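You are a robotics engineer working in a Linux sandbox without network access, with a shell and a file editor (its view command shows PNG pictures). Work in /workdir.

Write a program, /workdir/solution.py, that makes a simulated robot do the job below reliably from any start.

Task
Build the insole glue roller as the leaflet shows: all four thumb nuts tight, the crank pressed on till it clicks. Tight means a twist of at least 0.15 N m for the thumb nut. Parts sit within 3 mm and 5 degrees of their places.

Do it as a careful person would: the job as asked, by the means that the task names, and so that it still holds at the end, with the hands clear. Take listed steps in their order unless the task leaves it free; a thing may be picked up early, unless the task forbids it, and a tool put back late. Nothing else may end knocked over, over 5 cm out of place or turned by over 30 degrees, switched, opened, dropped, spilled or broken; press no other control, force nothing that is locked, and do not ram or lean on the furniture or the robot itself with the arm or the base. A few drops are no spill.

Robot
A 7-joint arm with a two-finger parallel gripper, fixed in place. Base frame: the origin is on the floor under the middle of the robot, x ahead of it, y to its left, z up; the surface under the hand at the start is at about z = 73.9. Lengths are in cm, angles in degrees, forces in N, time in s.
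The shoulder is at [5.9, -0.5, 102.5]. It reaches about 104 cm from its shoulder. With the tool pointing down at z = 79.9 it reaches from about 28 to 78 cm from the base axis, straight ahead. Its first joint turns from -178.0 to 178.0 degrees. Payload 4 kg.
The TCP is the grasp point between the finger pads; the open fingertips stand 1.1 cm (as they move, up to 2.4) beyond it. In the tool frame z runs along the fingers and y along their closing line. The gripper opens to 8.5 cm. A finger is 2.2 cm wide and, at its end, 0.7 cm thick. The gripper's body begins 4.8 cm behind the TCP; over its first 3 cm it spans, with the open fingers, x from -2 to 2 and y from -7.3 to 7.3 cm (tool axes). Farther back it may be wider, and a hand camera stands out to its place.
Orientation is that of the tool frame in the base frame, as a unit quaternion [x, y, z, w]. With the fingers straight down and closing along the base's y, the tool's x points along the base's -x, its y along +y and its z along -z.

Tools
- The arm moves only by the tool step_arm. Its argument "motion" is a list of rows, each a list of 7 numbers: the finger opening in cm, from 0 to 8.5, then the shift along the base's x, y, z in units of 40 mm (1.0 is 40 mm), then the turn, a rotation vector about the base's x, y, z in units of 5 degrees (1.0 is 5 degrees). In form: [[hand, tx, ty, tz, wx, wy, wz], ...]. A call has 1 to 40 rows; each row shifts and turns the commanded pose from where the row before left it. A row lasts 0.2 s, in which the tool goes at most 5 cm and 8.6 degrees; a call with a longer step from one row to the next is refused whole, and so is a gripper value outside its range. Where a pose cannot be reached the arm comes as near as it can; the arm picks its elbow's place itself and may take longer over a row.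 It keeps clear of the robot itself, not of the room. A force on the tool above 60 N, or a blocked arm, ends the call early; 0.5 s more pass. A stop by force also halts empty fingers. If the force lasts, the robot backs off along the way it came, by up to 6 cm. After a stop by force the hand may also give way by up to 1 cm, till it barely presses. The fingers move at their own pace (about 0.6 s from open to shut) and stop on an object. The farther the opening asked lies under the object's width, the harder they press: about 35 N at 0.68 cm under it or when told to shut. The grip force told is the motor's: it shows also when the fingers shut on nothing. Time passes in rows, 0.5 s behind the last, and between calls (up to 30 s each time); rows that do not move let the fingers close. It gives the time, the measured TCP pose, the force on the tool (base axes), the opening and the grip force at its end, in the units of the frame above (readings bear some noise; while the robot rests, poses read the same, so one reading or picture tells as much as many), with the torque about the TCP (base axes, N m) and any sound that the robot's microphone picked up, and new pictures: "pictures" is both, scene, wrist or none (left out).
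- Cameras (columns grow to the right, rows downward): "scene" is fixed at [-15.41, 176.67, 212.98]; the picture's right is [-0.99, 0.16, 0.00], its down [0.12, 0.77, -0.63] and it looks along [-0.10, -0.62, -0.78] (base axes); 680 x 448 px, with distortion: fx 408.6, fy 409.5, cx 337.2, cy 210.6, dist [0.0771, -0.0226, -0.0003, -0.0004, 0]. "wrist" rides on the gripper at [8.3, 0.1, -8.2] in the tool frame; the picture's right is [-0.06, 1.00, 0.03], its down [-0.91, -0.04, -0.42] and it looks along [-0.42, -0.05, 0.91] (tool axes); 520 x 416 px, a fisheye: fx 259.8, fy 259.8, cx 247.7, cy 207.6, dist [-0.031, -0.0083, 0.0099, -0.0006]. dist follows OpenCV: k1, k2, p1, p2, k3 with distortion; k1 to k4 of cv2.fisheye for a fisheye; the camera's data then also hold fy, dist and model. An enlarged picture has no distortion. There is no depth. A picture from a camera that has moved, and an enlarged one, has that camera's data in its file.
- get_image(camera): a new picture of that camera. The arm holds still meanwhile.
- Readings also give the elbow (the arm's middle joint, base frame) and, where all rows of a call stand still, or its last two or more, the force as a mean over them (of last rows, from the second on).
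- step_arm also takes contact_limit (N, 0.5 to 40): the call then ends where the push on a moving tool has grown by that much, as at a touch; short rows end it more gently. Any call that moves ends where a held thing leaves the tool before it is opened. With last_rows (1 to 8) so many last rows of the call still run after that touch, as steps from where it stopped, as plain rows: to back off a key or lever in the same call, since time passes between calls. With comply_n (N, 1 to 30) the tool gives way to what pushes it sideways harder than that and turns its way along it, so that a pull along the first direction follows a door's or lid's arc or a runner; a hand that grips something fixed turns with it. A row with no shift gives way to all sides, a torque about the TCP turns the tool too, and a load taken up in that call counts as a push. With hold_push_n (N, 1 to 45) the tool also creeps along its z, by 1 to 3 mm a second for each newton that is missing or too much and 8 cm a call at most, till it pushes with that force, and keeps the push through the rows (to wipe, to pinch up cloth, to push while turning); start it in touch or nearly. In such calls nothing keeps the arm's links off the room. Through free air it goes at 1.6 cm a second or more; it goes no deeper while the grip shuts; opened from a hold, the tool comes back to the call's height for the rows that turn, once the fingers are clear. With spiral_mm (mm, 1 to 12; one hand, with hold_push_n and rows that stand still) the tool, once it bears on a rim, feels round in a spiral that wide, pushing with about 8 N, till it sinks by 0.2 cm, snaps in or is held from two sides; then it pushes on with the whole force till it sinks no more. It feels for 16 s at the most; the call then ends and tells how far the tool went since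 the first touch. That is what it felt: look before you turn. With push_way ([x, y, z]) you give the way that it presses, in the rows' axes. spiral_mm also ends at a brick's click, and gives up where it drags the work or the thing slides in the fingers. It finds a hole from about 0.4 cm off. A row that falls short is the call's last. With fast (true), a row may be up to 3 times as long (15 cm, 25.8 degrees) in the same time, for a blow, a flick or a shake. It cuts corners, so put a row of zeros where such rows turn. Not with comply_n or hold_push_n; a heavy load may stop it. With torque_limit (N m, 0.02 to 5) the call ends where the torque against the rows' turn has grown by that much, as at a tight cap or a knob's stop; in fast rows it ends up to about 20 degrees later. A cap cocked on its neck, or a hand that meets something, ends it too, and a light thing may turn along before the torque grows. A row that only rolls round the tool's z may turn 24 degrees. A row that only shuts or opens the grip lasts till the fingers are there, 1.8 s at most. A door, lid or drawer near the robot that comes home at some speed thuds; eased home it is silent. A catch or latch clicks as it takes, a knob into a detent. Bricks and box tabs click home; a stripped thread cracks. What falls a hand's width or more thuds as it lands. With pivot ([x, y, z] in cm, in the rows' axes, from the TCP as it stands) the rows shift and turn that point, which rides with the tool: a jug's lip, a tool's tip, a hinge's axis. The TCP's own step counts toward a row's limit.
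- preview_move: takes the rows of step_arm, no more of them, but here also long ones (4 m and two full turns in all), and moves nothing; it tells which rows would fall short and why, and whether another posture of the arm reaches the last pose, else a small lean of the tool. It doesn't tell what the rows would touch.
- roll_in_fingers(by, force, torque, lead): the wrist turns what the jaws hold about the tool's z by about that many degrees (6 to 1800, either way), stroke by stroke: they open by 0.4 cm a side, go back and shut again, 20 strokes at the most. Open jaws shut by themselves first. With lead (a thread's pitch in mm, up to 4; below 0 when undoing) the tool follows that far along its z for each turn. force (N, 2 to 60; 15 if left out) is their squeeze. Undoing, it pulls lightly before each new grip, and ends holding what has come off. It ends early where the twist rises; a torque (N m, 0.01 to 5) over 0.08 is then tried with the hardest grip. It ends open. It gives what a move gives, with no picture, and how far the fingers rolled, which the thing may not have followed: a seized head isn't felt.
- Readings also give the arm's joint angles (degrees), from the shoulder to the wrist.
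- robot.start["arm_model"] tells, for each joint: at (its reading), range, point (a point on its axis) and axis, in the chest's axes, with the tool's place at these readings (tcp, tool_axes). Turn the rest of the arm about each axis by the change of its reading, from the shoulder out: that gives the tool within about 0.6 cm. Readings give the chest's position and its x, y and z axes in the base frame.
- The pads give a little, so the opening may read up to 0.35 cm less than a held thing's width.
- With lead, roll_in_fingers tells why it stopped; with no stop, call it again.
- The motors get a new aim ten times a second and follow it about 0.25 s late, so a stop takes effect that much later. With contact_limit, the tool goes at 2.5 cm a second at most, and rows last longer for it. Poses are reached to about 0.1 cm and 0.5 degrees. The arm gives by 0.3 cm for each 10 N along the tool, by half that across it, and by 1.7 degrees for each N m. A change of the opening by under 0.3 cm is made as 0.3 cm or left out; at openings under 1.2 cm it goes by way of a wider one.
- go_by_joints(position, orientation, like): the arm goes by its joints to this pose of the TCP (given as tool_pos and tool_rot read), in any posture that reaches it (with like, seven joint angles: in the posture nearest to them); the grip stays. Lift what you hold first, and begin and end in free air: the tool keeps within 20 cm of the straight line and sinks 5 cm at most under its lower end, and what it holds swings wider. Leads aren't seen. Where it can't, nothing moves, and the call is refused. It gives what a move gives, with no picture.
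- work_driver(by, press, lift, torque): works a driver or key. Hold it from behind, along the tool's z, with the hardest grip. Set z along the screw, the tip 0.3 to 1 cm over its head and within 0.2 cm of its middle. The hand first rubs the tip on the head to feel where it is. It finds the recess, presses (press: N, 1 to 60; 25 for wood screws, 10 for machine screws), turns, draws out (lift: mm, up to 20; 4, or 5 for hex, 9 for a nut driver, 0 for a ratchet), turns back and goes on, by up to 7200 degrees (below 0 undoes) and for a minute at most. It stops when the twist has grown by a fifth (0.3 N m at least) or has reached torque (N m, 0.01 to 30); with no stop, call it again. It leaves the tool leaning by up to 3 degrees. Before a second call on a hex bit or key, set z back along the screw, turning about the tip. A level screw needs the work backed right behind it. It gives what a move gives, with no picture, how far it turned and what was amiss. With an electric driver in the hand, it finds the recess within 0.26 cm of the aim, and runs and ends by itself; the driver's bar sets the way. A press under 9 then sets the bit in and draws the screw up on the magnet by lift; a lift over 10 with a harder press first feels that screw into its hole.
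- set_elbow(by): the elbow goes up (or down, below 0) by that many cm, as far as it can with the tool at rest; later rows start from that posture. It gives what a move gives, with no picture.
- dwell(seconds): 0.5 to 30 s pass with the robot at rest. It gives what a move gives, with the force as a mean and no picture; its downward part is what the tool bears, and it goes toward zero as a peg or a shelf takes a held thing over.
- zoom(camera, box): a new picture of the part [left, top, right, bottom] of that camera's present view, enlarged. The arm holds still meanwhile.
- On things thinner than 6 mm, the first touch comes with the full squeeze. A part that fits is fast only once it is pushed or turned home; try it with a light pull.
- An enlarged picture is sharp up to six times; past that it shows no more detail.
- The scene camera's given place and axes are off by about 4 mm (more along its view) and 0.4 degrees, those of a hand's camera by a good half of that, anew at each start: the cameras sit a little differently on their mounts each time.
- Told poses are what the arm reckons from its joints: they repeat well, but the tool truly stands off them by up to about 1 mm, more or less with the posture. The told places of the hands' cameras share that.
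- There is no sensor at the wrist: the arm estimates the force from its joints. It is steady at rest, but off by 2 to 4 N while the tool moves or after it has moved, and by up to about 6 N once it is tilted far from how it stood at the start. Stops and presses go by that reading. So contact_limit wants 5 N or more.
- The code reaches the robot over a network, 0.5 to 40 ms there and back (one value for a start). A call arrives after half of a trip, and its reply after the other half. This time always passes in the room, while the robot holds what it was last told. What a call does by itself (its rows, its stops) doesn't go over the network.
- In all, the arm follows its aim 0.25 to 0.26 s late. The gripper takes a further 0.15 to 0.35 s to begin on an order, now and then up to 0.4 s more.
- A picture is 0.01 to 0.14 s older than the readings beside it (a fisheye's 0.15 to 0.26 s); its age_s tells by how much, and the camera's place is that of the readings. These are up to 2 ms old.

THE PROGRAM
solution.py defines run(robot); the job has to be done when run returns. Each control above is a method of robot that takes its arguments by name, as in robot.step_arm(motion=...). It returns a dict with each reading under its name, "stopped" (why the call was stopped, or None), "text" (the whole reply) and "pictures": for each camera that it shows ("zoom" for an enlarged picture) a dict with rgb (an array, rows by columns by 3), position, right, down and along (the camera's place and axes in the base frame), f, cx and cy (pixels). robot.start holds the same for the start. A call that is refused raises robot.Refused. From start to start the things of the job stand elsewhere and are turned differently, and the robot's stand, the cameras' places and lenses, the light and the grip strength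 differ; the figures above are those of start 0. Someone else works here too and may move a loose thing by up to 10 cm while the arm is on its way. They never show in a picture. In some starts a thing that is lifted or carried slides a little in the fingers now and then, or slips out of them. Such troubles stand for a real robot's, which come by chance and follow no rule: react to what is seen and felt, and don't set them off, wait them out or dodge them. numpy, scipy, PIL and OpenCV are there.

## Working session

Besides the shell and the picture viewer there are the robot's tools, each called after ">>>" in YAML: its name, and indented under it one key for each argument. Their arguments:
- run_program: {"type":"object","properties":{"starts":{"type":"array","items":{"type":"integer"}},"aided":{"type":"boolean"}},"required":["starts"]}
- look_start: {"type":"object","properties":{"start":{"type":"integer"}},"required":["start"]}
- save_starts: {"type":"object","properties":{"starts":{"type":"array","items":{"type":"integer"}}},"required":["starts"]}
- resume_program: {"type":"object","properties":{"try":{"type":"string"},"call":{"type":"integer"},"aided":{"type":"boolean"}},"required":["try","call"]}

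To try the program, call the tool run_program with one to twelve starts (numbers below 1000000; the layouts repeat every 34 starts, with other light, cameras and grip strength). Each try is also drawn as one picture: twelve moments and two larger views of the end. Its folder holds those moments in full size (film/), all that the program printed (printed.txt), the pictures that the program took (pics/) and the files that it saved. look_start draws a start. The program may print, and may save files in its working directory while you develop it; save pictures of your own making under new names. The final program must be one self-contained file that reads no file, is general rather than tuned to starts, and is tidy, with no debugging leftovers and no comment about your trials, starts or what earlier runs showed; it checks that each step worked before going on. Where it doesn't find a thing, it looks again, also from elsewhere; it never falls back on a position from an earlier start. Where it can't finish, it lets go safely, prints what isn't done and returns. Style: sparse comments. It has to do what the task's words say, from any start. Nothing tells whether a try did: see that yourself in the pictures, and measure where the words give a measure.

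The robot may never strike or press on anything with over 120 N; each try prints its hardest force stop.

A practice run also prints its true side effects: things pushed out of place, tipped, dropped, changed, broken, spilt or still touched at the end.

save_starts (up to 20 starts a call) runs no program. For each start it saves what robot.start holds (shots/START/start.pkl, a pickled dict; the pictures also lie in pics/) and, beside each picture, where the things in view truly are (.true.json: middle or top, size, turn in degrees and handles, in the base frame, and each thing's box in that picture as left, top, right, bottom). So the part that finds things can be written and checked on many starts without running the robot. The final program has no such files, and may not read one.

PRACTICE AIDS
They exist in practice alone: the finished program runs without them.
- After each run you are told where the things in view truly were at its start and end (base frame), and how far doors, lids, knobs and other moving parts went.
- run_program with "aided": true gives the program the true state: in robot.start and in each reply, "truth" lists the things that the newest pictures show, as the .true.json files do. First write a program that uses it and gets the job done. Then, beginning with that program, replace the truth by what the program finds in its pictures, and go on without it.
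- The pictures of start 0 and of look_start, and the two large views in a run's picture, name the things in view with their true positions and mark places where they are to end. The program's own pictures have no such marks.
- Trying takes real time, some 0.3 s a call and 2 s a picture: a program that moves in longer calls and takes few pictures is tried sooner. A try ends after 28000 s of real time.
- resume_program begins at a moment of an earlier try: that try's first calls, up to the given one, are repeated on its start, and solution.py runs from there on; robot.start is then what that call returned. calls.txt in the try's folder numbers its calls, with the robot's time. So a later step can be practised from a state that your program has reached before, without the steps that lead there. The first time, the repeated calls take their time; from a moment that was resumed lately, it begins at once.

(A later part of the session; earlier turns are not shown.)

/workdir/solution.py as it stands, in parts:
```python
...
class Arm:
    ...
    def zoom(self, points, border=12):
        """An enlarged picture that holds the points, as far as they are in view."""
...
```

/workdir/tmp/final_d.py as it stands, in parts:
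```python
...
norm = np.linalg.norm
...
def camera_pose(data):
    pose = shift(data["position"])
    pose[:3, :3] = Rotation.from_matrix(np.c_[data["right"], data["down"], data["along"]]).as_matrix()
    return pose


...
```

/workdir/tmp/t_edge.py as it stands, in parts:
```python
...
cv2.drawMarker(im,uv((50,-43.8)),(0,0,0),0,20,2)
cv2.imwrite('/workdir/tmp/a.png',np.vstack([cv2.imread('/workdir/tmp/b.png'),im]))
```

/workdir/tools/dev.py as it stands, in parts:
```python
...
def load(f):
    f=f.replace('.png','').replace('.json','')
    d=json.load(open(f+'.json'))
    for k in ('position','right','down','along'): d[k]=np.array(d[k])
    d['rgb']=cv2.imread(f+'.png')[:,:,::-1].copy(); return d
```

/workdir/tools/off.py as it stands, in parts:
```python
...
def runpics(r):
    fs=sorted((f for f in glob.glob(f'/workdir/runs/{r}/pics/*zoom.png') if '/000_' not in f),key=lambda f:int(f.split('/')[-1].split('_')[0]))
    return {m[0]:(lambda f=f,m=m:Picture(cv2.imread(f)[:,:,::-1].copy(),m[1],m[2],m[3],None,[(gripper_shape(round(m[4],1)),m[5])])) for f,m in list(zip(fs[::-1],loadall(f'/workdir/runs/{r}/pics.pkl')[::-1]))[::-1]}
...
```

>>> run_program:
  starts: [5058,5059,5060,5061,5062,5063,5064,5065,5066,5067,5085,5087]

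```text
start 5058: the program ran to its end; ended at 1760 s after 501 calls; force stops 0; side effects: none; picture: runs/038_start5058/film.png
truly, at the start (base frame, cm): glue roller base middle [62.3, 12.3, 82.1], turned 56.0 degrees; glue trough middle [43.4, 25.4, 75.3], turned -145.0 degrees; bottom bearing middle [42.4, 13.4, 75.8], turned 92.0 degrees; bottom bearing middle [38.8, -7.8, 75.8], turned 57.0 degrees; ribbed roller middle [54.5, 35.7, 77.2], turned -179.0 degrees; feed plate middle [41.4, 4.5, 77.3], turned -22.0 degrees; middle bearing middle [39.0, -29.1, 76.5], turned -165.0 degrees; middle bearing middle [64.1, -17.5, 76.5], turned -130.0 degrees; rubber roller middle [62.3, 36.8, 77.2], turned 1.0 degrees; bearing cover middle [41.3, -17.5, 75.0], turned -55.0 degrees; bearing cover middle [59.6, -10.0, 75.0], turned -119.0 degrees; buffer sleeve middle [80.0, -11.6, 75.2], turned 73.0 degrees; buffer sleeve middle [45.9, -18.4, 75.2], turned 156.0 degrees; buffer sleeve middle [45.5, -5.7, 75.2], turned 152.0 degrees; top bridge middle [39.8, 46.6, 74.7], turned -178.0 degrees; thumb nut middle [64.6, -28.6, 75.0], turned 87.0 degrees
truly, at the end (base frame, cm): glue roller base middle [62.3, 12.3, 82.1], turned 56.0 degrees; glue trough middle [61.1, 13.2, 76.9], turned -124.0 degrees; bottom bearing middle [65.5, 19.5, 77.4], turned 55.0 degrees; bottom bearing middle [56.7, 6.7, 77.4], turned 56.0 degrees; ribbed roller middle [61.6, 13.9, 79.0], turned -35.0 degrees; feed plate middle [65.4, 10.2, 78.9], turned 56.0 degrees; middle bearing middle [65.6, 19.5, 81.3], turned -124.0 degrees; middle bearing middle [56.7, 6.7, 81.3], turned -124.0 degrees; rubber roller middle [61.1, 13.1, 83.4], turned -35.0 degrees; bearing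 cover middle [65.6, 19.5, 84.3], turned 56.0 degrees; bearing cover middle [56.7, 6.7, 84.3], turned -124.0 degrees; buffer sleeve middle [67.7, 17.9, 86.1], turned 165.0 degrees; buffer sleeve middle [58.9, 5.2, 86.1], turned 179.0 degrees; buffer sleeve middle [63.3, 21.1, 86.1], turned 179.0 degrees; top bridge middle [61.1, 13.1, 87.6], turned -124.0 degrees; thumb nut middle [63.3, 21.0, 88.9], turned 78.0 degrees
The glue roller is built: all four thumb nuts are tight and the crank has clicked on.

start 5059: the program ran to its end; ended at 1847 s after 551 calls; force stops 0; side effects: none; picture: runs/038_start5059/film.png
truly, at the start (base frame, cm): glue roller base middle [49.3, -7.2, 81.2], turned 171.0 degrees; glue trough middle [35.0, 1.5, 74.5], turned -107.0 degrees; bottom bearing middle [29.0, -24.3, 75.0], turned 93.0 degrees; bottom bearing middle [49.8, -46.3, 75.0], turned 33.0 degrees; ribbed roller middle [53.7, 14.0, 76.4], turned 168.0 degrees; feed plate middle [28.7, -14.4, 76.4], turned -111.0 degrees; middle bearing middle [38.9, -30.4, 75.6], turned -44.0 degrees; middle bearing middle [23.4, -49.2, 75.6], turned -96.0 degrees; rubber roller middle [61.6, 13.4, 76.4], turned -12.0 degrees; bearing cover middle [27.1, -35.0, 74.2], turned -61.0 degrees; bearing cover middle [52.8, -27.3, 74.2], turned -164.0 degrees; buffer sleeve middle [22.1, -27.4, 74.4], turned 148.0 degrees; buffer sleeve middle [29.1, -56.7, 74.4], turned 133.0 degrees; buffer sleeve middle [39.4, -41.2, 74.4], turned -1.0 degrees; buffer sleeve middle [33.5, -29.5, 74.4], turned 135.0 degrees; top bridge middle [40.6, 19.6, 73.9], turned 103.0 degrees
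truly, at the end (base frame, cm): glue roller base middle [49.3, -7.2, 81.2], turned 171.0 degrees; glue trough middle [49.1, -8.6, 76.1], turned 171.0 degrees; bottom bearing middle [41.4, -7.4, 76.6], turned -9.0 degrees; bottom bearing middle [56.8, -9.8, 76.6], turned -9.0 degrees; ribbed roller middle [48.1, -8.4, 78.1], turned 81.0 degrees; feed plate middle [49.8, -3.6, 78.0], turned 171.0 degrees; middle bearing middle [41.3, -7.4, 80.4], turned -9.0 degrees; middle bearing middle [56.8, -9.8, 80.4], turned 171.0 degrees; rubber roller middle [49.1, -8.6, 82.6], turned 81.0 degrees; bearing cover middle [41.3, -7.5, 83.4], turned -9.0 degrees; bearing cover middle [56.8, -9.8, 83.4], turned 171.0 degrees; buffer sleeve middle [41.7, -4.9, 85.2], turned -161.0 degrees; buffer sleeve middle [56.4, -12.5, 85.2], turned -176.0 degrees; buffer sleeve middle [57.2, -7.1, 85.2], turned 23.0 degrees; top bridge middle [49.1, -8.7, 86.7], turned 171.0 degrees; thumb nut middle [41.8, -4.8, 88.0], turned 81.0 degrees
The glue roller is built: all four thumb nuts are tight and the crank has clicked on.

start 5060: the program ran to its end; ended at 1754 s after 511 calls; force stops 0; side effects: none; picture: runs/038_start5060/film.png
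truly, at the start (base frame, cm): glue roller base middle [36.2, 38.8, 81.8], turned -54.0 degrees; glue trough middle [19.4, 41.1, 75.1], turned -61.0 degrees; bottom bearing middle [59.3, 36.0, 75.6], turned 104.0 degrees; bottom bearing middle [45.9, 11.9, 75.6], turned -75.0 degrees; ribbed roller middle [23.3, 62.3, 77.0], turned -145.0 degrees; feed plate middle [23.5, 24.3, 77.0], turned 124.0 degrees; middle bearing middle [40.1, 22.8, 76.2], turned -129.0 degrees; middle bearing middle [50.3, 28.2, 76.2], turned 62.0 degrees; rubber roller middle [29.1, 67.7, 77.0], turned 35.0 degrees; bearing cover middle [36.9, 13.3, 74.8], turned -58.0 degrees; bearing cover middle [52.4, 47.6, 74.8], turned 27.0 degrees; buffer sleeve middle [33.3, 22.7, 75.0], turned 91.0 degrees; buffer sleeve middle [60.8, 27.1, 75.0], turned -63.0 degrees; buffer sleeve middle [55.1, 21.4, 75.0], turned -105.0 degrees; top bridge middle [4.3, 62.2, 74.5], turned 138.0 degrees; thumb nut middle [66.1, 29.1, 74.7], turned -42.0 degrees
truly, at the end (base frame, cm): glue roller base middle [36.2, 38.8, 81.8], turned -54.0 degrees; bottom bearing middle [32.9, 46.0, 77.2], turned 125.0 degrees; bottom bearing middle [41.9, 33.3, 77.2], turned -55.0 degrees; ribbed roller middle [37.9, 38.8, 78.7], turned -145.0 degrees; feed plate middle [33.2, 36.6, 78.6], turned -54.0 degrees; middle bearing middle [41.9, 33.2, 81.0], turned -55.0 degrees; middle bearing middle [32.9, 46.0, 81.0], turned 126.0 degrees; rubber roller middle [37.4, 39.7, 83.2], turned -145.0 degrees; bearing cover middle [41.9, 33.2, 84.0], turned -55.0 degrees; bearing cover middle [32.9, 46.0, 84.0], turned 126.0 degrees; buffer sleeve middle [35.1, 47.5, 85.8], turned 103.0 degrees; buffer sleeve middle [39.7,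 31.7, 85.8], turned 65.0 degrees; buffer sleeve middle [44.1, 34.8, 85.8], turned -42.0 degrees; buffer sleeve middle [30.6, 44.4, 85.8], turned -31.0 degrees; top bridge middle [37.4, 39.6, 87.3], turned 125.0 degrees; thumb nut middle [39.7, 31.7, 88.7], turned -92.0 degrees
The glue roller is built: all four thumb nuts are tight and the crank has clicked on.

start 5061: the program ran to its end; ended at 1691 s after 490 calls; force stops 0; side effects: none; picture: runs/038_start5061/film.png
truly, at the start (base frame, cm): glue roller base middle [64.9, -0.9, 82.2], turned 59.0 degrees; glue trough middle [49.4, 10.8, 75.5], turned 163.0 degrees; bottom bearing middle [44.7, 2.6, 76.0], turned -93.0 degrees; bottom bearing middle [41.6, -48.1, 76.0], turned -159.0 degrees; ribbed roller middle [65.5, 23.4, 77.4], turned 171.0 degrees; feed plate middle [51.6, -25.8, 77.4], turned 177.0 degrees; middle bearing middle [38.1, -21.0, 76.6], turned -179.0 degrees; middle bearing middle [70.2, -26.3, 76.6], turned 100.0 degrees; rubber roller middle [73.4, 23.2, 77.4], turned -9.0 degrees; bearing cover middle [48.1, -17.2, 75.2], turned 84.0 degrees; bearing cover middle [38.4, -38.7, 75.2], turned 138.0 degrees; buffer sleeve middle [66.6, -21.1, 75.4], turned -95.0 degrees; buffer sleeve middle [63.7, -16.4, 75.4], turned -101.0 degrees; buffer sleeve middle [49.0, -11.2, 75.4], turned -1.0 degrees; buffer sleeve middle [51.3, 4.1, 75.4], turned -41.0 degrees; top bridge middle [53.8, 29.1, 74.9], turned 105.0 degrees
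truly, at the end (base frame, cm): glue roller base middle [64.9, -0.9, 82.2], turned 59.0 degrees; glue trough middle [63.8, -0.1, 77.1], turned -121.0 degrees; bottom bearing middle [67.7, 6.5, 77.6], turned -121.0 degrees; bottom bearing middle [59.7, -6.9, 77.6], turned -121.0 degrees; ribbed roller middle [64.2, 0.7, 79.1], turned -31.0 degrees; feed plate middle [68.1, -2.8, 79.0], turned 59.0 degrees; middle bearing middle [59.7, -6.8, 81.4], turned -121.0 degrees; middle bearing middle [67.7, 6.6, 81.4], turned 59.0 degrees; rubber roller middle [63.8, -0.1, 83.6], turned -31.0 degrees; bearing cover middle [67.7, 6.6, 84.4], turned -121.0 degrees; bearing cover middle [59.7, -6.8, 84.4], turned -121.0 degrees; buffer sleeve middle [70.0, 5.2, 86.2], turned -75.0 degrees; buffer sleeve middle [65.4, 8.0, 86.2], turned -66.0 degrees; buffer sleeve middle [62.0, -8.2, 86.2], turned -10.0 degrees; buffer sleeve middle [57.3, -5.4, 86.2], turned -69.0 degrees; top bridge middle [63.7, -0.1, 87.7], turned 59.0 degrees
The glue roller is built: all four thumb nuts are tight and the crank has clicked on.

start 5062: the program ran to its end; ended at 2119 s after 653 calls; force stops 0; side effects: none; picture: runs/038_start5062/film.png
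truly, at the start (base frame, cm): glue roller base middle [44.9, -46.9, 81.9], turned -68.0 degrees; glue trough middle [36.7, -23.2, 75.1], turned -151.0 degrees; bottom bearing middle [-3.7, -61.8, 75.6], turned 104.0 degrees; bottom bearing middle [33.5, -55.8, 75.6], turned 15.0 degrees; ribbed roller middle [59.3, -23.6, 77.0], turned 132.0 degrees; feed plate middle [27.2, -32.9, 77.1], turned -5.0 degrees; middle bearing middle [28.1, -58.3, 76.3], turned -33.0 degrees; middle bearing middle [6.0, -56.1, 76.3], turned 48.0 degrees; rubber roller middle [65.3, -28.8, 77.0], turned -48.0 degrees; bearing cover middle [13.4, -74.9, 74.8], turned 159.0 degrees; bearing cover middle [8.5, -46.2, 74.8], turned -59.0 degrees; buffer sleeve middle [17.6, -48.2, 75.0], turned -65.0 degrees; buffer sleeve middle [19.7, -70.7, 75.0], turned -67.0 degrees; buffer sleeve middle [6.3, -40.5, 75.0], turned -159.0 degrees; buffer sleeve middle [17.0, -42.5, 75.0], turned -112.0 degrees; top bridge middle [50.6, -13.5, 74.5], turned 165.0 degrees
truly, at the end (base frame, cm): glue roller base middle [44.9, -46.9, 81.9], turned -68.0 degrees; glue trough middle [46.2, -46.4, 76.7], turned 112.0 degrees; bottom bearing middle [43.2, -39.2, 77.2], turned -68.0 degrees; bottom bearing middle [49.2, -53.6, 77.2], turned -68.0 degrees; ribbed roller middle [46.6, -47.3, 78.8], turned 22.0 degrees; feed plate middle [41.5, -48.4, 78.7], turned -68.0 degrees; middle bearing middle [49.2, -53.6, 81.1], turned 112.0 degrees; middle bearing middle [43.3, -39.1, 81.1], turned 112.0 degrees; rubber roller middle [46.2, -46.3, 83.2], turned -158.0 degrees; bearing cover middle [49.2, -53.6, 84.1], turned 112.0 degrees; bearing cover middle [43.3, -39.1, 84.1], turned -68.0 degrees; buffer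 sleeve middle [40.8, -40.2, 85.9], turned -45.0 degrees; buffer sleeve middle [51.7, -52.5, 85.9], turned -29.0 degrees; buffer sleeve middle [46.7, -54.7, 85.9], turned -121.0 degrees; buffer sleeve middle [45.7, -38.2, 85.9], turned -90.0 degrees; top bridge middle [46.2, -46.4, 87.4], turned 112.0 degrees
The glue roller is built: all four thumb nuts are tight and the crank has clicked on.

start 5063: the program ran to its end; ended at 1724 s after 504 calls; force stops 0; side effects: none; picture: runs/038_start5063/film.png
truly, at the start (base frame, cm): glue roller base middle [54.5, 6.4, 82.7], turned 23.0 degrees; glue trough middle [35.8, 14.0, 76.0], turned 155.0 degrees; bottom bearing middle [43.9, -18.8, 76.5], turned -26.0 degrees; bottom bearing middle [61.2, -26.1, 76.5], turned -68.0 degrees; ribbed roller middle [47.7, 30.9, 77.9], turned -176.0 degrees; feed plate middle [31.7, -4.5, 77.9], turned -93.0 degrees; middle bearing middle [42.1, -44.7, 77.1], turned -80.0 degrees; middle bearing middle [51.8, -11.5, 77.1], turned -134.0 degrees; rubber roller middle [55.4, 32.5, 77.9], turned 4.0 degrees; bearing cover middle [34.0, -29.9, 75.7], turned 140.0 degrees; bearing cover middle [67.2, -30.7, 75.7], turned 113.0 degrees; buffer sleeve middle [63.7, -41.6, 75.9], turned -103.0 degrees; buffer sleeve middle [36.8, -2.0, 75.9], turned -23.0 degrees; buffer sleeve middle [38.7, -21.6, 75.9], turned 122.0 degrees; top bridge middle [33.8, 34.1, 75.4], turned 115.0 degrees; thumb nut middle [72.0, -21.9, 75.6], turned 152.0 degrees
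truly, at the end (base frame, cm): glue roller base middle [54.5, 6.4, 82.7], turned 23.0 degrees; glue trough middle [54.0, 7.7, 77.6], turned -157.0 degrees; bottom bearing middle [46.8, 4.6, 78.1], turned 23.0 degrees; bottom bearing middle [61.1, 10.7, 78.1], turned 23.0 degrees; ribbed roller middle [54.9, 8.1, 79.6], turned -67.0 degrees; feed plate middle [55.9, 2.9, 79.5], turned 23.0 degrees; middle bearing middle [61.1, 10.8, 81.9], turned 23.0 degrees; middle bearing middle [46.7, 4.6, 81.9], turned 23.0 degrees; rubber roller middle [53.9, 7.7, 84.1], turned -67.0 degrees; bearing cover middle [61.1, 10.7, 84.9], turned -157.0 degrees; bearing cover middle [46.7, 4.6, 84.9], turned -157.0 degrees; buffer sleeve middle [62.2, 8.3, 86.7], turned -50.0 degrees; buffer sleeve middle [47.9, 2.1, 86.7], turned 45.0 degrees; buffer sleeve middle [45.7, 7.1, 86.7], turned 14.0 degrees; buffer sleeve middle [60.0, 13.2, 86.7], turned 151.0 degrees; top bridge middle [54.0, 7.7, 88.2], turned 23.0 degrees
The glue roller is built: all four thumb nuts are tight and the crank has clicked on.

start 5064: the program ran to its end; ended at 1836 s after 535 calls; force stops 0; side effects: none; picture: runs/038_start5064/film.png
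truly, at the start (base frame, cm): glue roller base middle [41.3, 47.3, 82.3], turned 41.0 degrees; glue trough middle [26.0, 38.7, 75.6], turned -53.0 degrees; bottom bearing middle [86.8, 27.8, 76.1], turned -32.0 degrees; bottom bearing middle [50.7, 39.3, 76.1], turned 27.0 degrees; ribbed roller middle [27.2, 61.9, 77.5], turned -145.0 degrees; feed plate middle [36.3, 24.4, 77.5], turned -60.0 degrees; middle bearing middle [50.2, 0.8, 76.7], turned 66.0 degrees; middle bearing middle [47.6, 15.0, 76.7], turned 112.0 degrees; rubber roller middle [33.0, 67.2, 77.5], turned 35.0 degrees; bearing cover middle [74.5, 10.8, 75.3], turned 146.0 degrees; bearing cover middle [59.4, 23.3, 75.3], turned 89.0 degrees; buffer sleeve middle [40.1, 33.5, 75.5], turned -169.0 degrees; buffer sleeve middle [49.3, 29.9, 75.5], turned -47.0 degrees; buffer sleeve middle [44.2, 28.1, 75.5], turned -23.0 degrees; top bridge middle [15.2, 60.5, 75.0], turned -64.0 degrees; thumb nut middle [57.1, 45.0, 75.2], turned 69.0 degrees
truly, at the end (base frame, cm): glue roller base middle [41.3, 47.3, 82.3], turned 41.0 degrees; glue trough middle [40.5, 48.4, 77.2], turned 41.0 degrees; bottom bearing middle [46.3, 53.5, 77.7], turned 41.0 degrees; bottom bearing middle [34.5, 43.2, 77.7], turned 41.0 degrees; ribbed roller middle [41.1, 49.0, 79.2], turned -49.0 degrees; feed plate middle [43.8, 44.5, 79.1], turned 41.0 degrees; middle bearing middle [46.3, 53.5, 81.5], turned -139.0 degrees; middle bearing middle [34.5, 43.3, 81.5], turned -139.0 degrees; rubber roller middle [40.4, 48.4, 83.7], turned -49.0 degrees; bearing cover middle [46.3, 53.5, 84.5], turned -139.0 degrees; bearing cover middle [34.4, 43.3, 84.5], turned 41.0 degrees; buffer sleeve middle [48.0, 51.5, 86.3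], turned 122.0 degrees; buffer sleeve middle [44.5, 55.6, 86.3], turned -55.0 degrees; buffer sleeve middle [36.3, 41.3, 86.3], turned -19.0 degrees; buffer sleeve middle [32.8, 45.4, 86.3], turned -12.0 degrees; top bridge middle [40.4, 48.4, 87.8], turned -139.0 degrees
The glue roller is built: all four thumb nuts are tight and the crank has clicked on.

start 5065: the program ran to its end; ended at 1654 s after 473 calls; force stops 0; side effects: none; picture: runs/038_start5065/film.png
truly, at the start (base frame, cm): glue roller base middle [31.5, 55.5, 81.3], turned -2.0 degrees; glue trough middle [10.8, 39.9, 74.6], turned -65.0 degrees; bottom bearing middle [63.0, 36.1, 75.1], turned -161.0 degrees; bottom bearing middle [38.9, 37.0, 75.1], turned -35.0 degrees; ribbed roller middle [9.8, 63.6, 76.5], turned -132.0 degrees; feed plate middle [22.8, 31.1, 76.6], turned 36.0 degrees; middle bearing middle [30.0, 26.4, 75.7], turned 40.0 degrees; middle bearing middle [59.7, 25.1, 75.7], turned 63.0 degrees; rubber roller middle [14.3, 70.1, 76.5], turned 48.0 degrees; bearing cover middle [39.3, 16.1, 74.3], turned -36.0 degrees; bearing cover middle [69.8, 24.1, 74.3], turned 29.0 degrees; buffer sleeve middle [53.1, 47.3, 74.5], turned -55.0 degrees; buffer sleeve middle [43.4, 26.7, 74.5], turned 143.0 degrees; buffer sleeve middle [42.7, 30.7, 74.5], turned 104.0 degrees; top bridge middle [-1.2, 55.4, 74.0], turned -33.0 degrees; thumb nut middle [43.0, 45.0, 74.3], turned -121.0 degrees
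truly, at the end (base frame, cm): glue roller base middle [31.5, 55.5, 81.3], turned -2.0 degrees; bottom bearing middle [39.3, 56.6, 76.7], turned 178.0 degrees; bottom bearing middle [23.7, 57.2, 76.7], turned -2.0 degrees; feed plate middle [31.3, 51.8, 78.2], turned -2.0 degrees; middle bearing middle [39.3, 56.6, 80.5], turned -2.0 degrees; middle bearing middle [23.7, 57.2, 80.5], turned 178.0 degrees; rubber roller middle [31.5, 56.9, 82.7], turned -92.0 degrees; bearing cover middle [39.4, 56.7, 83.6], turned -2.0 degrees; bearing cover middle [23.7, 57.2, 83.6], turned 178.0 degrees; buffer sleeve middle [23.8, 59.9, 85.4], turned -42.0 degrees; buffer sleeve middle [39.2, 54.0, 85.4], turned 169.0 degrees; buffer sleeve middle [39.5, 59.4, 85.4], turned 142.0 degrees; buffer sleeve middle [23.6, 54.5, 85.4], turned 116.0 degrees; top bridge middle [31.5, 56.9, 86.9], turned 178.0 degrees; thumb nut middle [39.4, 59.4, 88.2], turned -32.0 degrees; thumb nut middle [23.8, 59.9, 88.2], turned 19.0 degrees
The glue roller is built: all four thumb nuts are tight and the crank has clicked on.

start 5066: the program ran to its end; ended at 2176 s after 681 calls; force stops 0; side effects: none; picture: runs/038_start5066/film.png
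truly, at the start (base frame, cm): glue roller base middle [56.6, -3.3, 81.7], turned -176.0 degrees; glue trough middle [40.8, 12.4, 75.0], turned -51.0 degrees; bottom bearing middle [34.2, 0.0, 75.5], turned 177.0 degrees; bottom bearing middle [46.5, -46.6, 75.5], turned 95.0 degrees; ribbed roller middle [56.7, 27.4, 76.9], turned 176.0 degrees; feed plate middle [42.0, -2.6, 76.9], turned -90.0 degrees; middle bearing middle [77.7, -25.2, 76.1], turned -19.0 degrees; middle bearing middle [45.4, -19.9, 76.1], turned 43.0 degrees; rubber roller middle [64.5, 28.0, 76.9], turned -4.0 degrees; bearing cover middle [57.0, -39.4, 74.7], turned -131.0 degrees; bearing cover middle [52.3, -19.0, 74.7], turned -16.0 degrees; buffer sleeve middle [65.1, -27.8, 74.9], turned 56.0 degrees; buffer sleeve middle [72.8, -14.9, 74.9], turned 66.0 degrees; buffer sleeve middle [40.8, -26.3, 74.9], turned -174.0 degrees; buffer sleeve middle [71.5, -40.9, 74.9], turned 152.0 degrees; top bridge middle [42.5, 31.1, 74.4], turned -139.0 degrees
truly, at the end (base frame, cm): glue roller base middle [56.6, -3.3, 81.7], turned -176.0 degrees; glue trough middle [56.7, -4.8, 76.6], turned 3.0 degrees; bottom bearing middle [48.9, -5.2, 77.1], turned -177.0 degrees; bottom bearing middle [64.4, -4.3, 77.1], turned 3.0 degrees; ribbed roller middle [55.6, -4.8, 78.6], turned 93.0 degrees; feed plate middle [56.3, 0.3, 78.5], turned -176.0 degrees; middle bearing middle [64.5, -4.3, 80.9], turned -176.0 degrees; middle bearing middle [48.9, -5.2, 80.9], turned 4.0 degrees; rubber roller middle [56.5, -4.7, 83.1], turned -86.0 degrees; bearing cover middle [64.5, -4.3, 83.9], turned -176.0 degrees; bearing cover middle [48.8, -5.2, 83.9], turned 4.0 degrees; buffer sleeve middle [48.7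, -2.6, 85.7], turned 74.0 degrees; buffer sleeve middle [64.7, -7.0, 85.7], turned 101.0 degrees; buffer sleeve middle [49.0, -7.9, 85.7], turned -156.0 degrees; buffer sleeve middle [64.3, -1.6, 85.7], turned 171.0 degrees; top bridge middle [56.7, -4.8, 87.2], turned -177.0 degrees
The glue roller is built: all four thumb nuts are tight and the crank has clicked on.

start 5067: the program ran to its end; ended at 1777 s after 517 calls; force stops 0; side effects: none; picture: runs/038_start5067/film.png
truly, at the start (base frame, cm): glue roller base middle [56.8, 35.5, 80.9], turned -142.0 degrees; glue trough middle [37.7, 31.8, 74.2], turned -60.0 degrees; bottom bearing middle [29.0, 32.9, 74.7], turned 34.0 degrees; bottom bearing middle [55.0, 4.7, 74.7], turned -40.0 degrees; ribbed roller middle [42.3, 51.5, 76.1], turned -148.0 degrees; feed plate middle [46.2, 15.3, 76.1], turned -30.0 degrees; middle bearing middle [67.4, -13.6, 75.3], turned -162.0 degrees; middle bearing middle [67.8, 14.6, 75.3], turned -108.0 degrees; rubber roller middle [48.4, 56.6, 76.1], turned 32.0 degrees; bearing cover middle [83.3, -0.4, 73.9], turned -102.0 degrees; bearing cover middle [60.5, 24.6, 73.9], turned -45.0 degrees; buffer sleeve middle [73.3, 33.0, 74.1], turned 161.0 degrees; buffer sleeve middle [74.2, -1.6, 74.1], turned -139.0 degrees; buffer sleeve middle [76.1, 29.7, 74.1], turned -117.0 degrees; buffer sleeve middle [54.9, 17.9, 74.1], turned -165.0 degrees; top bridge middle [25.6, 56.2, 73.6], turned -85.0 degrees
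truly, at the end (base frame, cm): glue roller base middle [56.9, 35.5, 80.9], turned -142.0 degrees; glue trough middle [57.8, 34.3, 75.8], turned -142.0 degrees; bottom bearing middle [51.6, 29.6, 76.3], turned -142.0 degrees; bottom bearing middle [63.9, 39.2, 76.3], turned 38.0 degrees; ribbed roller middle [57.0, 33.7, 77.8], turned 128.0 degrees; feed plate middle [54.5, 38.4, 77.7], turned -142.0 degrees; middle bearing middle [63.9, 39.2, 80.1], turned -142.0 degrees; middle bearing middle [51.6, 29.5, 80.1], turned 38.0 degrees; rubber roller middle [57.8, 34.3, 82.3], turned -52.0 degrees; bearing cover middle [63.9, 39.2, 83.1], turned -142.0 degrees; bearing cover middle [51.6, 29.5, 83.1], turned 38.0 degrees; buffer sleeve middle [65.6, 37.0, 84.9], turned -160.0 degrees; buffer sleeve middle [62.3, 41.2, 84.9], turned 4.0 degrees; top bridge middle [57.8, 34.3, 86.4], turned -142.0 degrees; thumb nut middle [53.3, 27.4, 87.7], turned -2.0 degrees; thumb nut middle [62.2, 41.3, 87.7], turned -15.0 degrees
The glue roller is built: all four thumb nuts are tight and the crank has clicked on.

start 5085: the program ran to its end; ended at 1924 s after 590 calls; force stops 0; side effects: none; picture: runs/038_start5085/film.png
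truly, at the start (base frame, cm): glue roller base middle [35.6, 46.4, 81.3], turned 71.0 degrees; glue trough middle [18.3, 34.1, 74.6], turned -17.0 degrees; bottom bearing middle [42.7, 25.9, 75.1], turned 53.0 degrees; bottom bearing middle [48.1, 6.7, 75.1], turned -135.0 degrees; ribbed roller middle [14.6, 55.9, 76.5], turned -129.0 degrees; feed plate middle [29.4, 23.5, 76.5], turned -33.0 degrees; middle bearing middle [52.7, 15.7, 75.7], turned 156.0 degrees; middle bearing middle [52.0, 36.7, 75.7], turned 154.0 degrees; rubber roller middle [18.7, 62.7, 76.5], turned 51.0 degrees; bearing cover middle [65.9, 17.6, 74.3], turned -145.0 degrees; bearing cover middle [78.7, 35.1, 74.3], turned -145.0 degrees; buffer sleeve middle [49.8, 46.0, 74.5], turned -85.0 degrees; buffer sleeve middle [51.8, 28.8, 74.5], turned -151.0 degrees; buffer sleeve middle [64.3, 35.1, 74.5], turned 60.0 degrees; top bridge middle [3.8, 45.8, 74.0], turned -56.0 degrees; thumb nut middle [50.0, 21.1, 74.2], turned -96.0 degrees
truly, at the end (base frame, cm): glue roller base middle [35.6, 46.4, 81.3], turned 71.0 degrees; glue trough middle [34.2, 46.9, 76.2], turned 71.0 degrees; bottom bearing middle [36.8, 54.3, 76.7], turned 71.0 degrees; bottom bearing middle [31.7, 39.5, 76.7], turned -109.0 degrees; ribbed roller middle [34.6, 48.0, 78.2], turned -19.0 degrees; feed plate middle [39.1, 45.1, 78.1], turned 71.0 degrees; middle bearing middle [31.7, 39.6, 80.5], turned 71.0 degrees; middle bearing middle [36.9, 54.3, 80.5], turned 71.0 degrees; rubber roller middle [34.3, 46.8, 82.7], turned -19.0 degrees; bearing cover middle [31.7, 39.6, 83.5], turned -109.0 degrees; bearing cover middle [36.9, 54.3, 83.5], turned -109.0 degrees; buffer sleeve middle [34.2, 38.6,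 85.3], turned 139.0 degrees; buffer sleeve middle [29.1, 40.4, 85.3], turned -43.0 degrees; buffer sleeve middle [39.3, 53.4, 85.3], turned 9.0 degrees; buffer sleeve middle [34.2, 55.1, 85.3], turned 100.0 degrees; top bridge middle [34.3, 46.9, 86.8], turned -109.0 degrees
The glue roller is built: all four thumb nuts are tight and the crank has clicked on.

start 5087: the program ran to its end; ended at 2550 s after 821 calls; force stops 0; side effects: none; picture: runs/038_start5087/film.png
truly, at the start (base frame, cm): glue roller base middle [49.8, 52.8, 82.5], turned -38.0 degrees; glue trough middle [32.5, 40.4, 75.8], turned -120.0 degrees; bottom bearing middle [57.7, 19.2, 76.3], turned 145.0 degrees; bottom bearing middle [53.0, 34.1, 76.3], turned 141.0 degrees; ribbed roller middle [28.9, 64.0, 77.7], turned -138.0 degrees; feed plate middle [46.2, 24.0, 77.7], turned -68.0 degrees; middle bearing middle [64.5, 33.0, 76.9], turned -45.0 degrees; middle bearing middle [75.1, 25.5, 76.9], turned 25.0 degrees; rubber roller middle [34.1, 70.0, 77.7], turned 42.0 degrees; bearing cover middle [49.0, 14.7, 75.5], turned -74.0 degrees; bearing cover middle [45.7, 37.1, 75.5], turned 32.0 degrees; buffer sleeve middle [77.1, 35.0, 75.7], turned 3.0 degrees; buffer sleeve middle [67.2, 30.1, 75.7], turned 17.0 degrees; buffer sleeve middle [83.0, 16.6, 75.7], turned -158.0 degrees; buffer sleeve middle [61.0, 36.4, 75.7], turned 128.0 degrees; top bridge middle [17.2, 56.8, 75.2], turned -19.0 degrees
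truly, at the end (base frame, cm): glue roller base middle [49.8, 52.8, 82.5], turned -38.0 degrees; bottom bearing middle [44.6, 58.8, 77.9], turned -38.0 degrees; bottom bearing middle [56.9, 49.2, 77.9], turned -38.0 degrees; feed plate middle [47.6, 49.9, 79.3], turned -38.0 degrees; middle bearing middle [56.9, 49.2, 81.7], turned -38.0 degrees; middle bearing middle [44.6, 58.8, 81.7], turned -38.0 degrees; rubber roller middle [50.7, 54.1, 83.9], turned -128.0 degrees; bearing cover middle [44.6, 58.8, 84.7], turned -38.0 degrees; bearing cover middle [56.9, 49.2, 84.7], turned -38.0 degrees; buffer sleeve middle [58.6, 51.3, 86.5], turned 30.0 degrees; buffer sleeve middle [55.2, 47.0, 86.5], turned 29.0 degrees; buffer sleeve middle [46.2, 60.9, 86.5], turned -106.0 degrees; buffer sleeve middle [42.9, 56.6, 86.5], turned 164.0 degrees; top bridge middle [50.7, 54.0, 88.0], turned -38.0 degrees; thumb nut middle [42.9, 56.6, 89.4], turned -44.0 degrees; thumb nut middle [46.2, 60.9, 89.4], turned -59.0 degrees
The glue roller is built: all four thumb nuts are tight and the crank has clicked on.
```

```bash
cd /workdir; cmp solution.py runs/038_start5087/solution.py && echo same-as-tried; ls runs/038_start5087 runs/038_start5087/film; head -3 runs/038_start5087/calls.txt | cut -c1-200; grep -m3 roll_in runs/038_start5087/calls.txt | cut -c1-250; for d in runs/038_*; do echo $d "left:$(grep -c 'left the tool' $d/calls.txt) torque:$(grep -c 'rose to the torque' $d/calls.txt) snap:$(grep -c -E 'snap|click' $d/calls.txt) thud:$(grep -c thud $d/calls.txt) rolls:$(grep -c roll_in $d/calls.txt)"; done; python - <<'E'
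import glob,cv2,numpy as np
s=375;out=np.full((3*s,4*s,3),255,np.uint8)
for i,d in enumerate(sorted(glob.glob('/workdir/runs/038_*'))):
    f=max(glob.glob(d+'/pics/*zoom.png'),key=lambda f:int(f.split('/')[-1].split('_')[0]))
    im=cv2.imread(f); k=s/max(im.shape[:2]); im=cv2.resize(im,None,fx=k,fy=k,interpolation=cv2.INTER_AREA)[:s,:s].copy()
    cv2.putText(im,d[-4:],(3,18),0,0.6,(0,255,255),2); out[i//4*s:i//4*s+im.shape[0],i%4*s:i%4*s+im.shape[1]]=im
cv2.imwrite('/workdir/tmp/a.png',out)
E
grep -n -E "open\(|pickle|truth|print\(" solution.py
```

```text
same-as-tried
runs/038_start5087:
calls.txt
film
film.png
pics
printed.txt
solution.py

runs/038_start5087/film:
00_0s.png
01_66s.png
02_136s.png
03_228s.png
04_368s.png
05_568s.png
06_785s.png
07_1047s.png
08_1309s.png
09_1630s.png
10_2062s.png
11_2550s.png
1 5.9 s step_arm
2 6.0 s zoom
3 10.2 s step_arm
456 1047.0 s roll_in_fingers
458 1118.9 s roll_in_fingers
460 1166.4 s roll_in_fingers
runs/038_start5058 left:0 torque:0 snap:0 thud:0 rolls:12
runs/038_start5059 left:0 torque:0 snap:0 thud:0 rolls:12
runs/038_start5060 left:0 torque:0 snap:0 thud:0 rolls:12
runs/038_start5061 left:0 torque:0 snap:0 thud:0 rolls:12
runs/038_start5062 left:0 torque:0 snap:0 thud:0 rolls:14
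runs/038_start5063 left:0 torque:0 snap:0 thud:0 rolls:12
runs/038_start5064 left:0 torque:0 snap:0 thud:0 rolls:12
runs/038_start5065 left:0 torque:0 snap:0 thud:0 rolls:12
runs/038_start5066 left:0 torque:0 snap:0 thud:0 rolls:12
runs/038_start5067 left:0 torque:0 snap:0 thud:0 rolls:16
runs/038_start5085 left:0 torque:0 snap:0 thud:0 rolls:12
runs/038_start5087 left:0 torque:0 snap:0 thud:0 rolls:32
2091:        print("The glue roller is built: all four thumb nuts are tight and the crank has clicked on.")
2096:        print(f"Stopped, because {trouble}. Not built in: {left}.")
```

View /workdir/tmp/a.png

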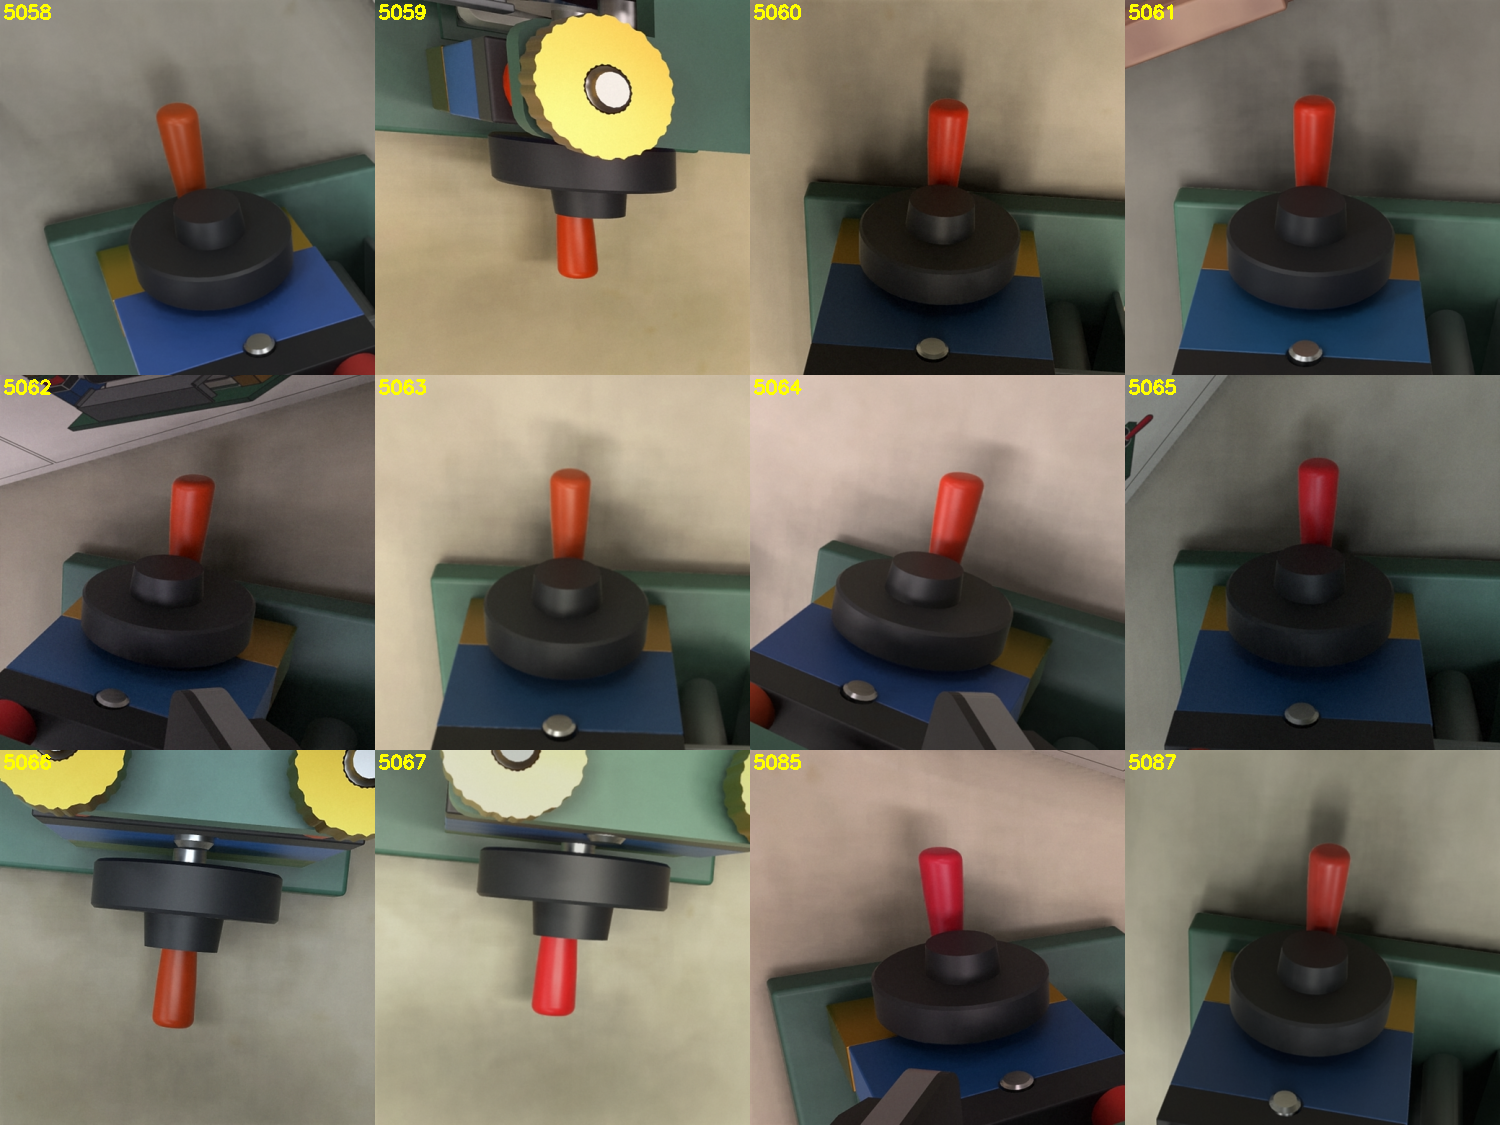

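```bash
cd /workdir; cat > tmp/t_audit.py <<'E'
import glob,json,cv2,numpy as np
num=lambda f:int(f.split('/')[-1].split('_')[0])
def sheet(items,s,cols,name):
    out=np.full((-(-len(items)//cols)*s,cols*s,3),255,np.uint8)
    for i,(f,t) in enumerate(items):
        im=cv2.imread(f); k=s/max(im.shape[:2]); im=cv2.resize(im,None,fx=k,fy=k,interpolation=cv2.INTER_AREA)[:s,:s].copy()
        cv2.putText(im,t,(3,15),0,0.5,(255,0,255),2); out[i//cols*s:i//cols*s+im.shape[0],i%cols*s:i%cols*s+im.shape[1]]=im
    cv2.imwrite(name,out)
nuts,ev=[],[]
for d in sorted(glob.glob('/workdir/runs/038_*')):
    fs=sorted(glob.glob(d+'/pics/*zoom.png'),key=num); J=[json.load(open(f[:-3]+'json')) for f in fs]
    calls=[l.split()[3] for l in open(d+'/calls.txt')]; z=np.cumsum([c=='zoom' for c in calls])
    after=[z[i] for i,c in enumerate(calls) if c=='roll_in_fingers']
    last=[a for a,b in zip(after,after[1:]+[10**6]) if b-a>1]
    nuts+=[(fs[k],d[-4:]) for k in last]
    ex=[k for k in range(1,len(J)) if abs(J[k]['along'][2]+.81)<.035 and np.linalg.norm(np.subtract(J[k]['position'],J[k-1]['position']))<.1]
    groups=[g for g in np.split(ex,np.flatnonzero(np.diff(ex)>4)+1) if len(g)>1 and np.ptp([J[int(k)]['position'][:2] for k in g],axis=0).max()>10]
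    print(d[-4:],'zooms',len(fs),z[-1],'nuts',len(last),'examines',[num(fs[g[0]]) for g in groups])
    for g in groups: ev+=[(fs[k],f'{d[-4:]}:{num(fs[k])}') for k in g[0]+np.array([-10,-9,-5,-4,-3,-2,0,2])]
sheet(nuts,187,8,'/workdir/tmp/a.png')
if ev: sheet(ev,187,8,'/workdir/tmp/b.png')
E
python tmp/t_audit.py
```

```text
5058 zooms 150 150 nuts 4 examines []
5059 zooms 180 180 nuts 4 examines []
5060 zooms 159 159 nuts 4 examines []
5061 zooms 147 147 nuts 4 examines []
5062 zooms 220 220 nuts 4 examines []
5063 zooms 148 148 nuts 4 examines []
5064 zooms 162 162 nuts 4 examines []
5065 zooms 144 144 nuts 4 examines []
5066 zooms 230 230 nuts 4 examines []
5067 zooms 161 161 nuts 4 examines [495]
5085 zooms 178 178 nuts 4 examines [340]
5087 zooms 239 239 nuts 5 examines [432, 623, 704, 793]
```

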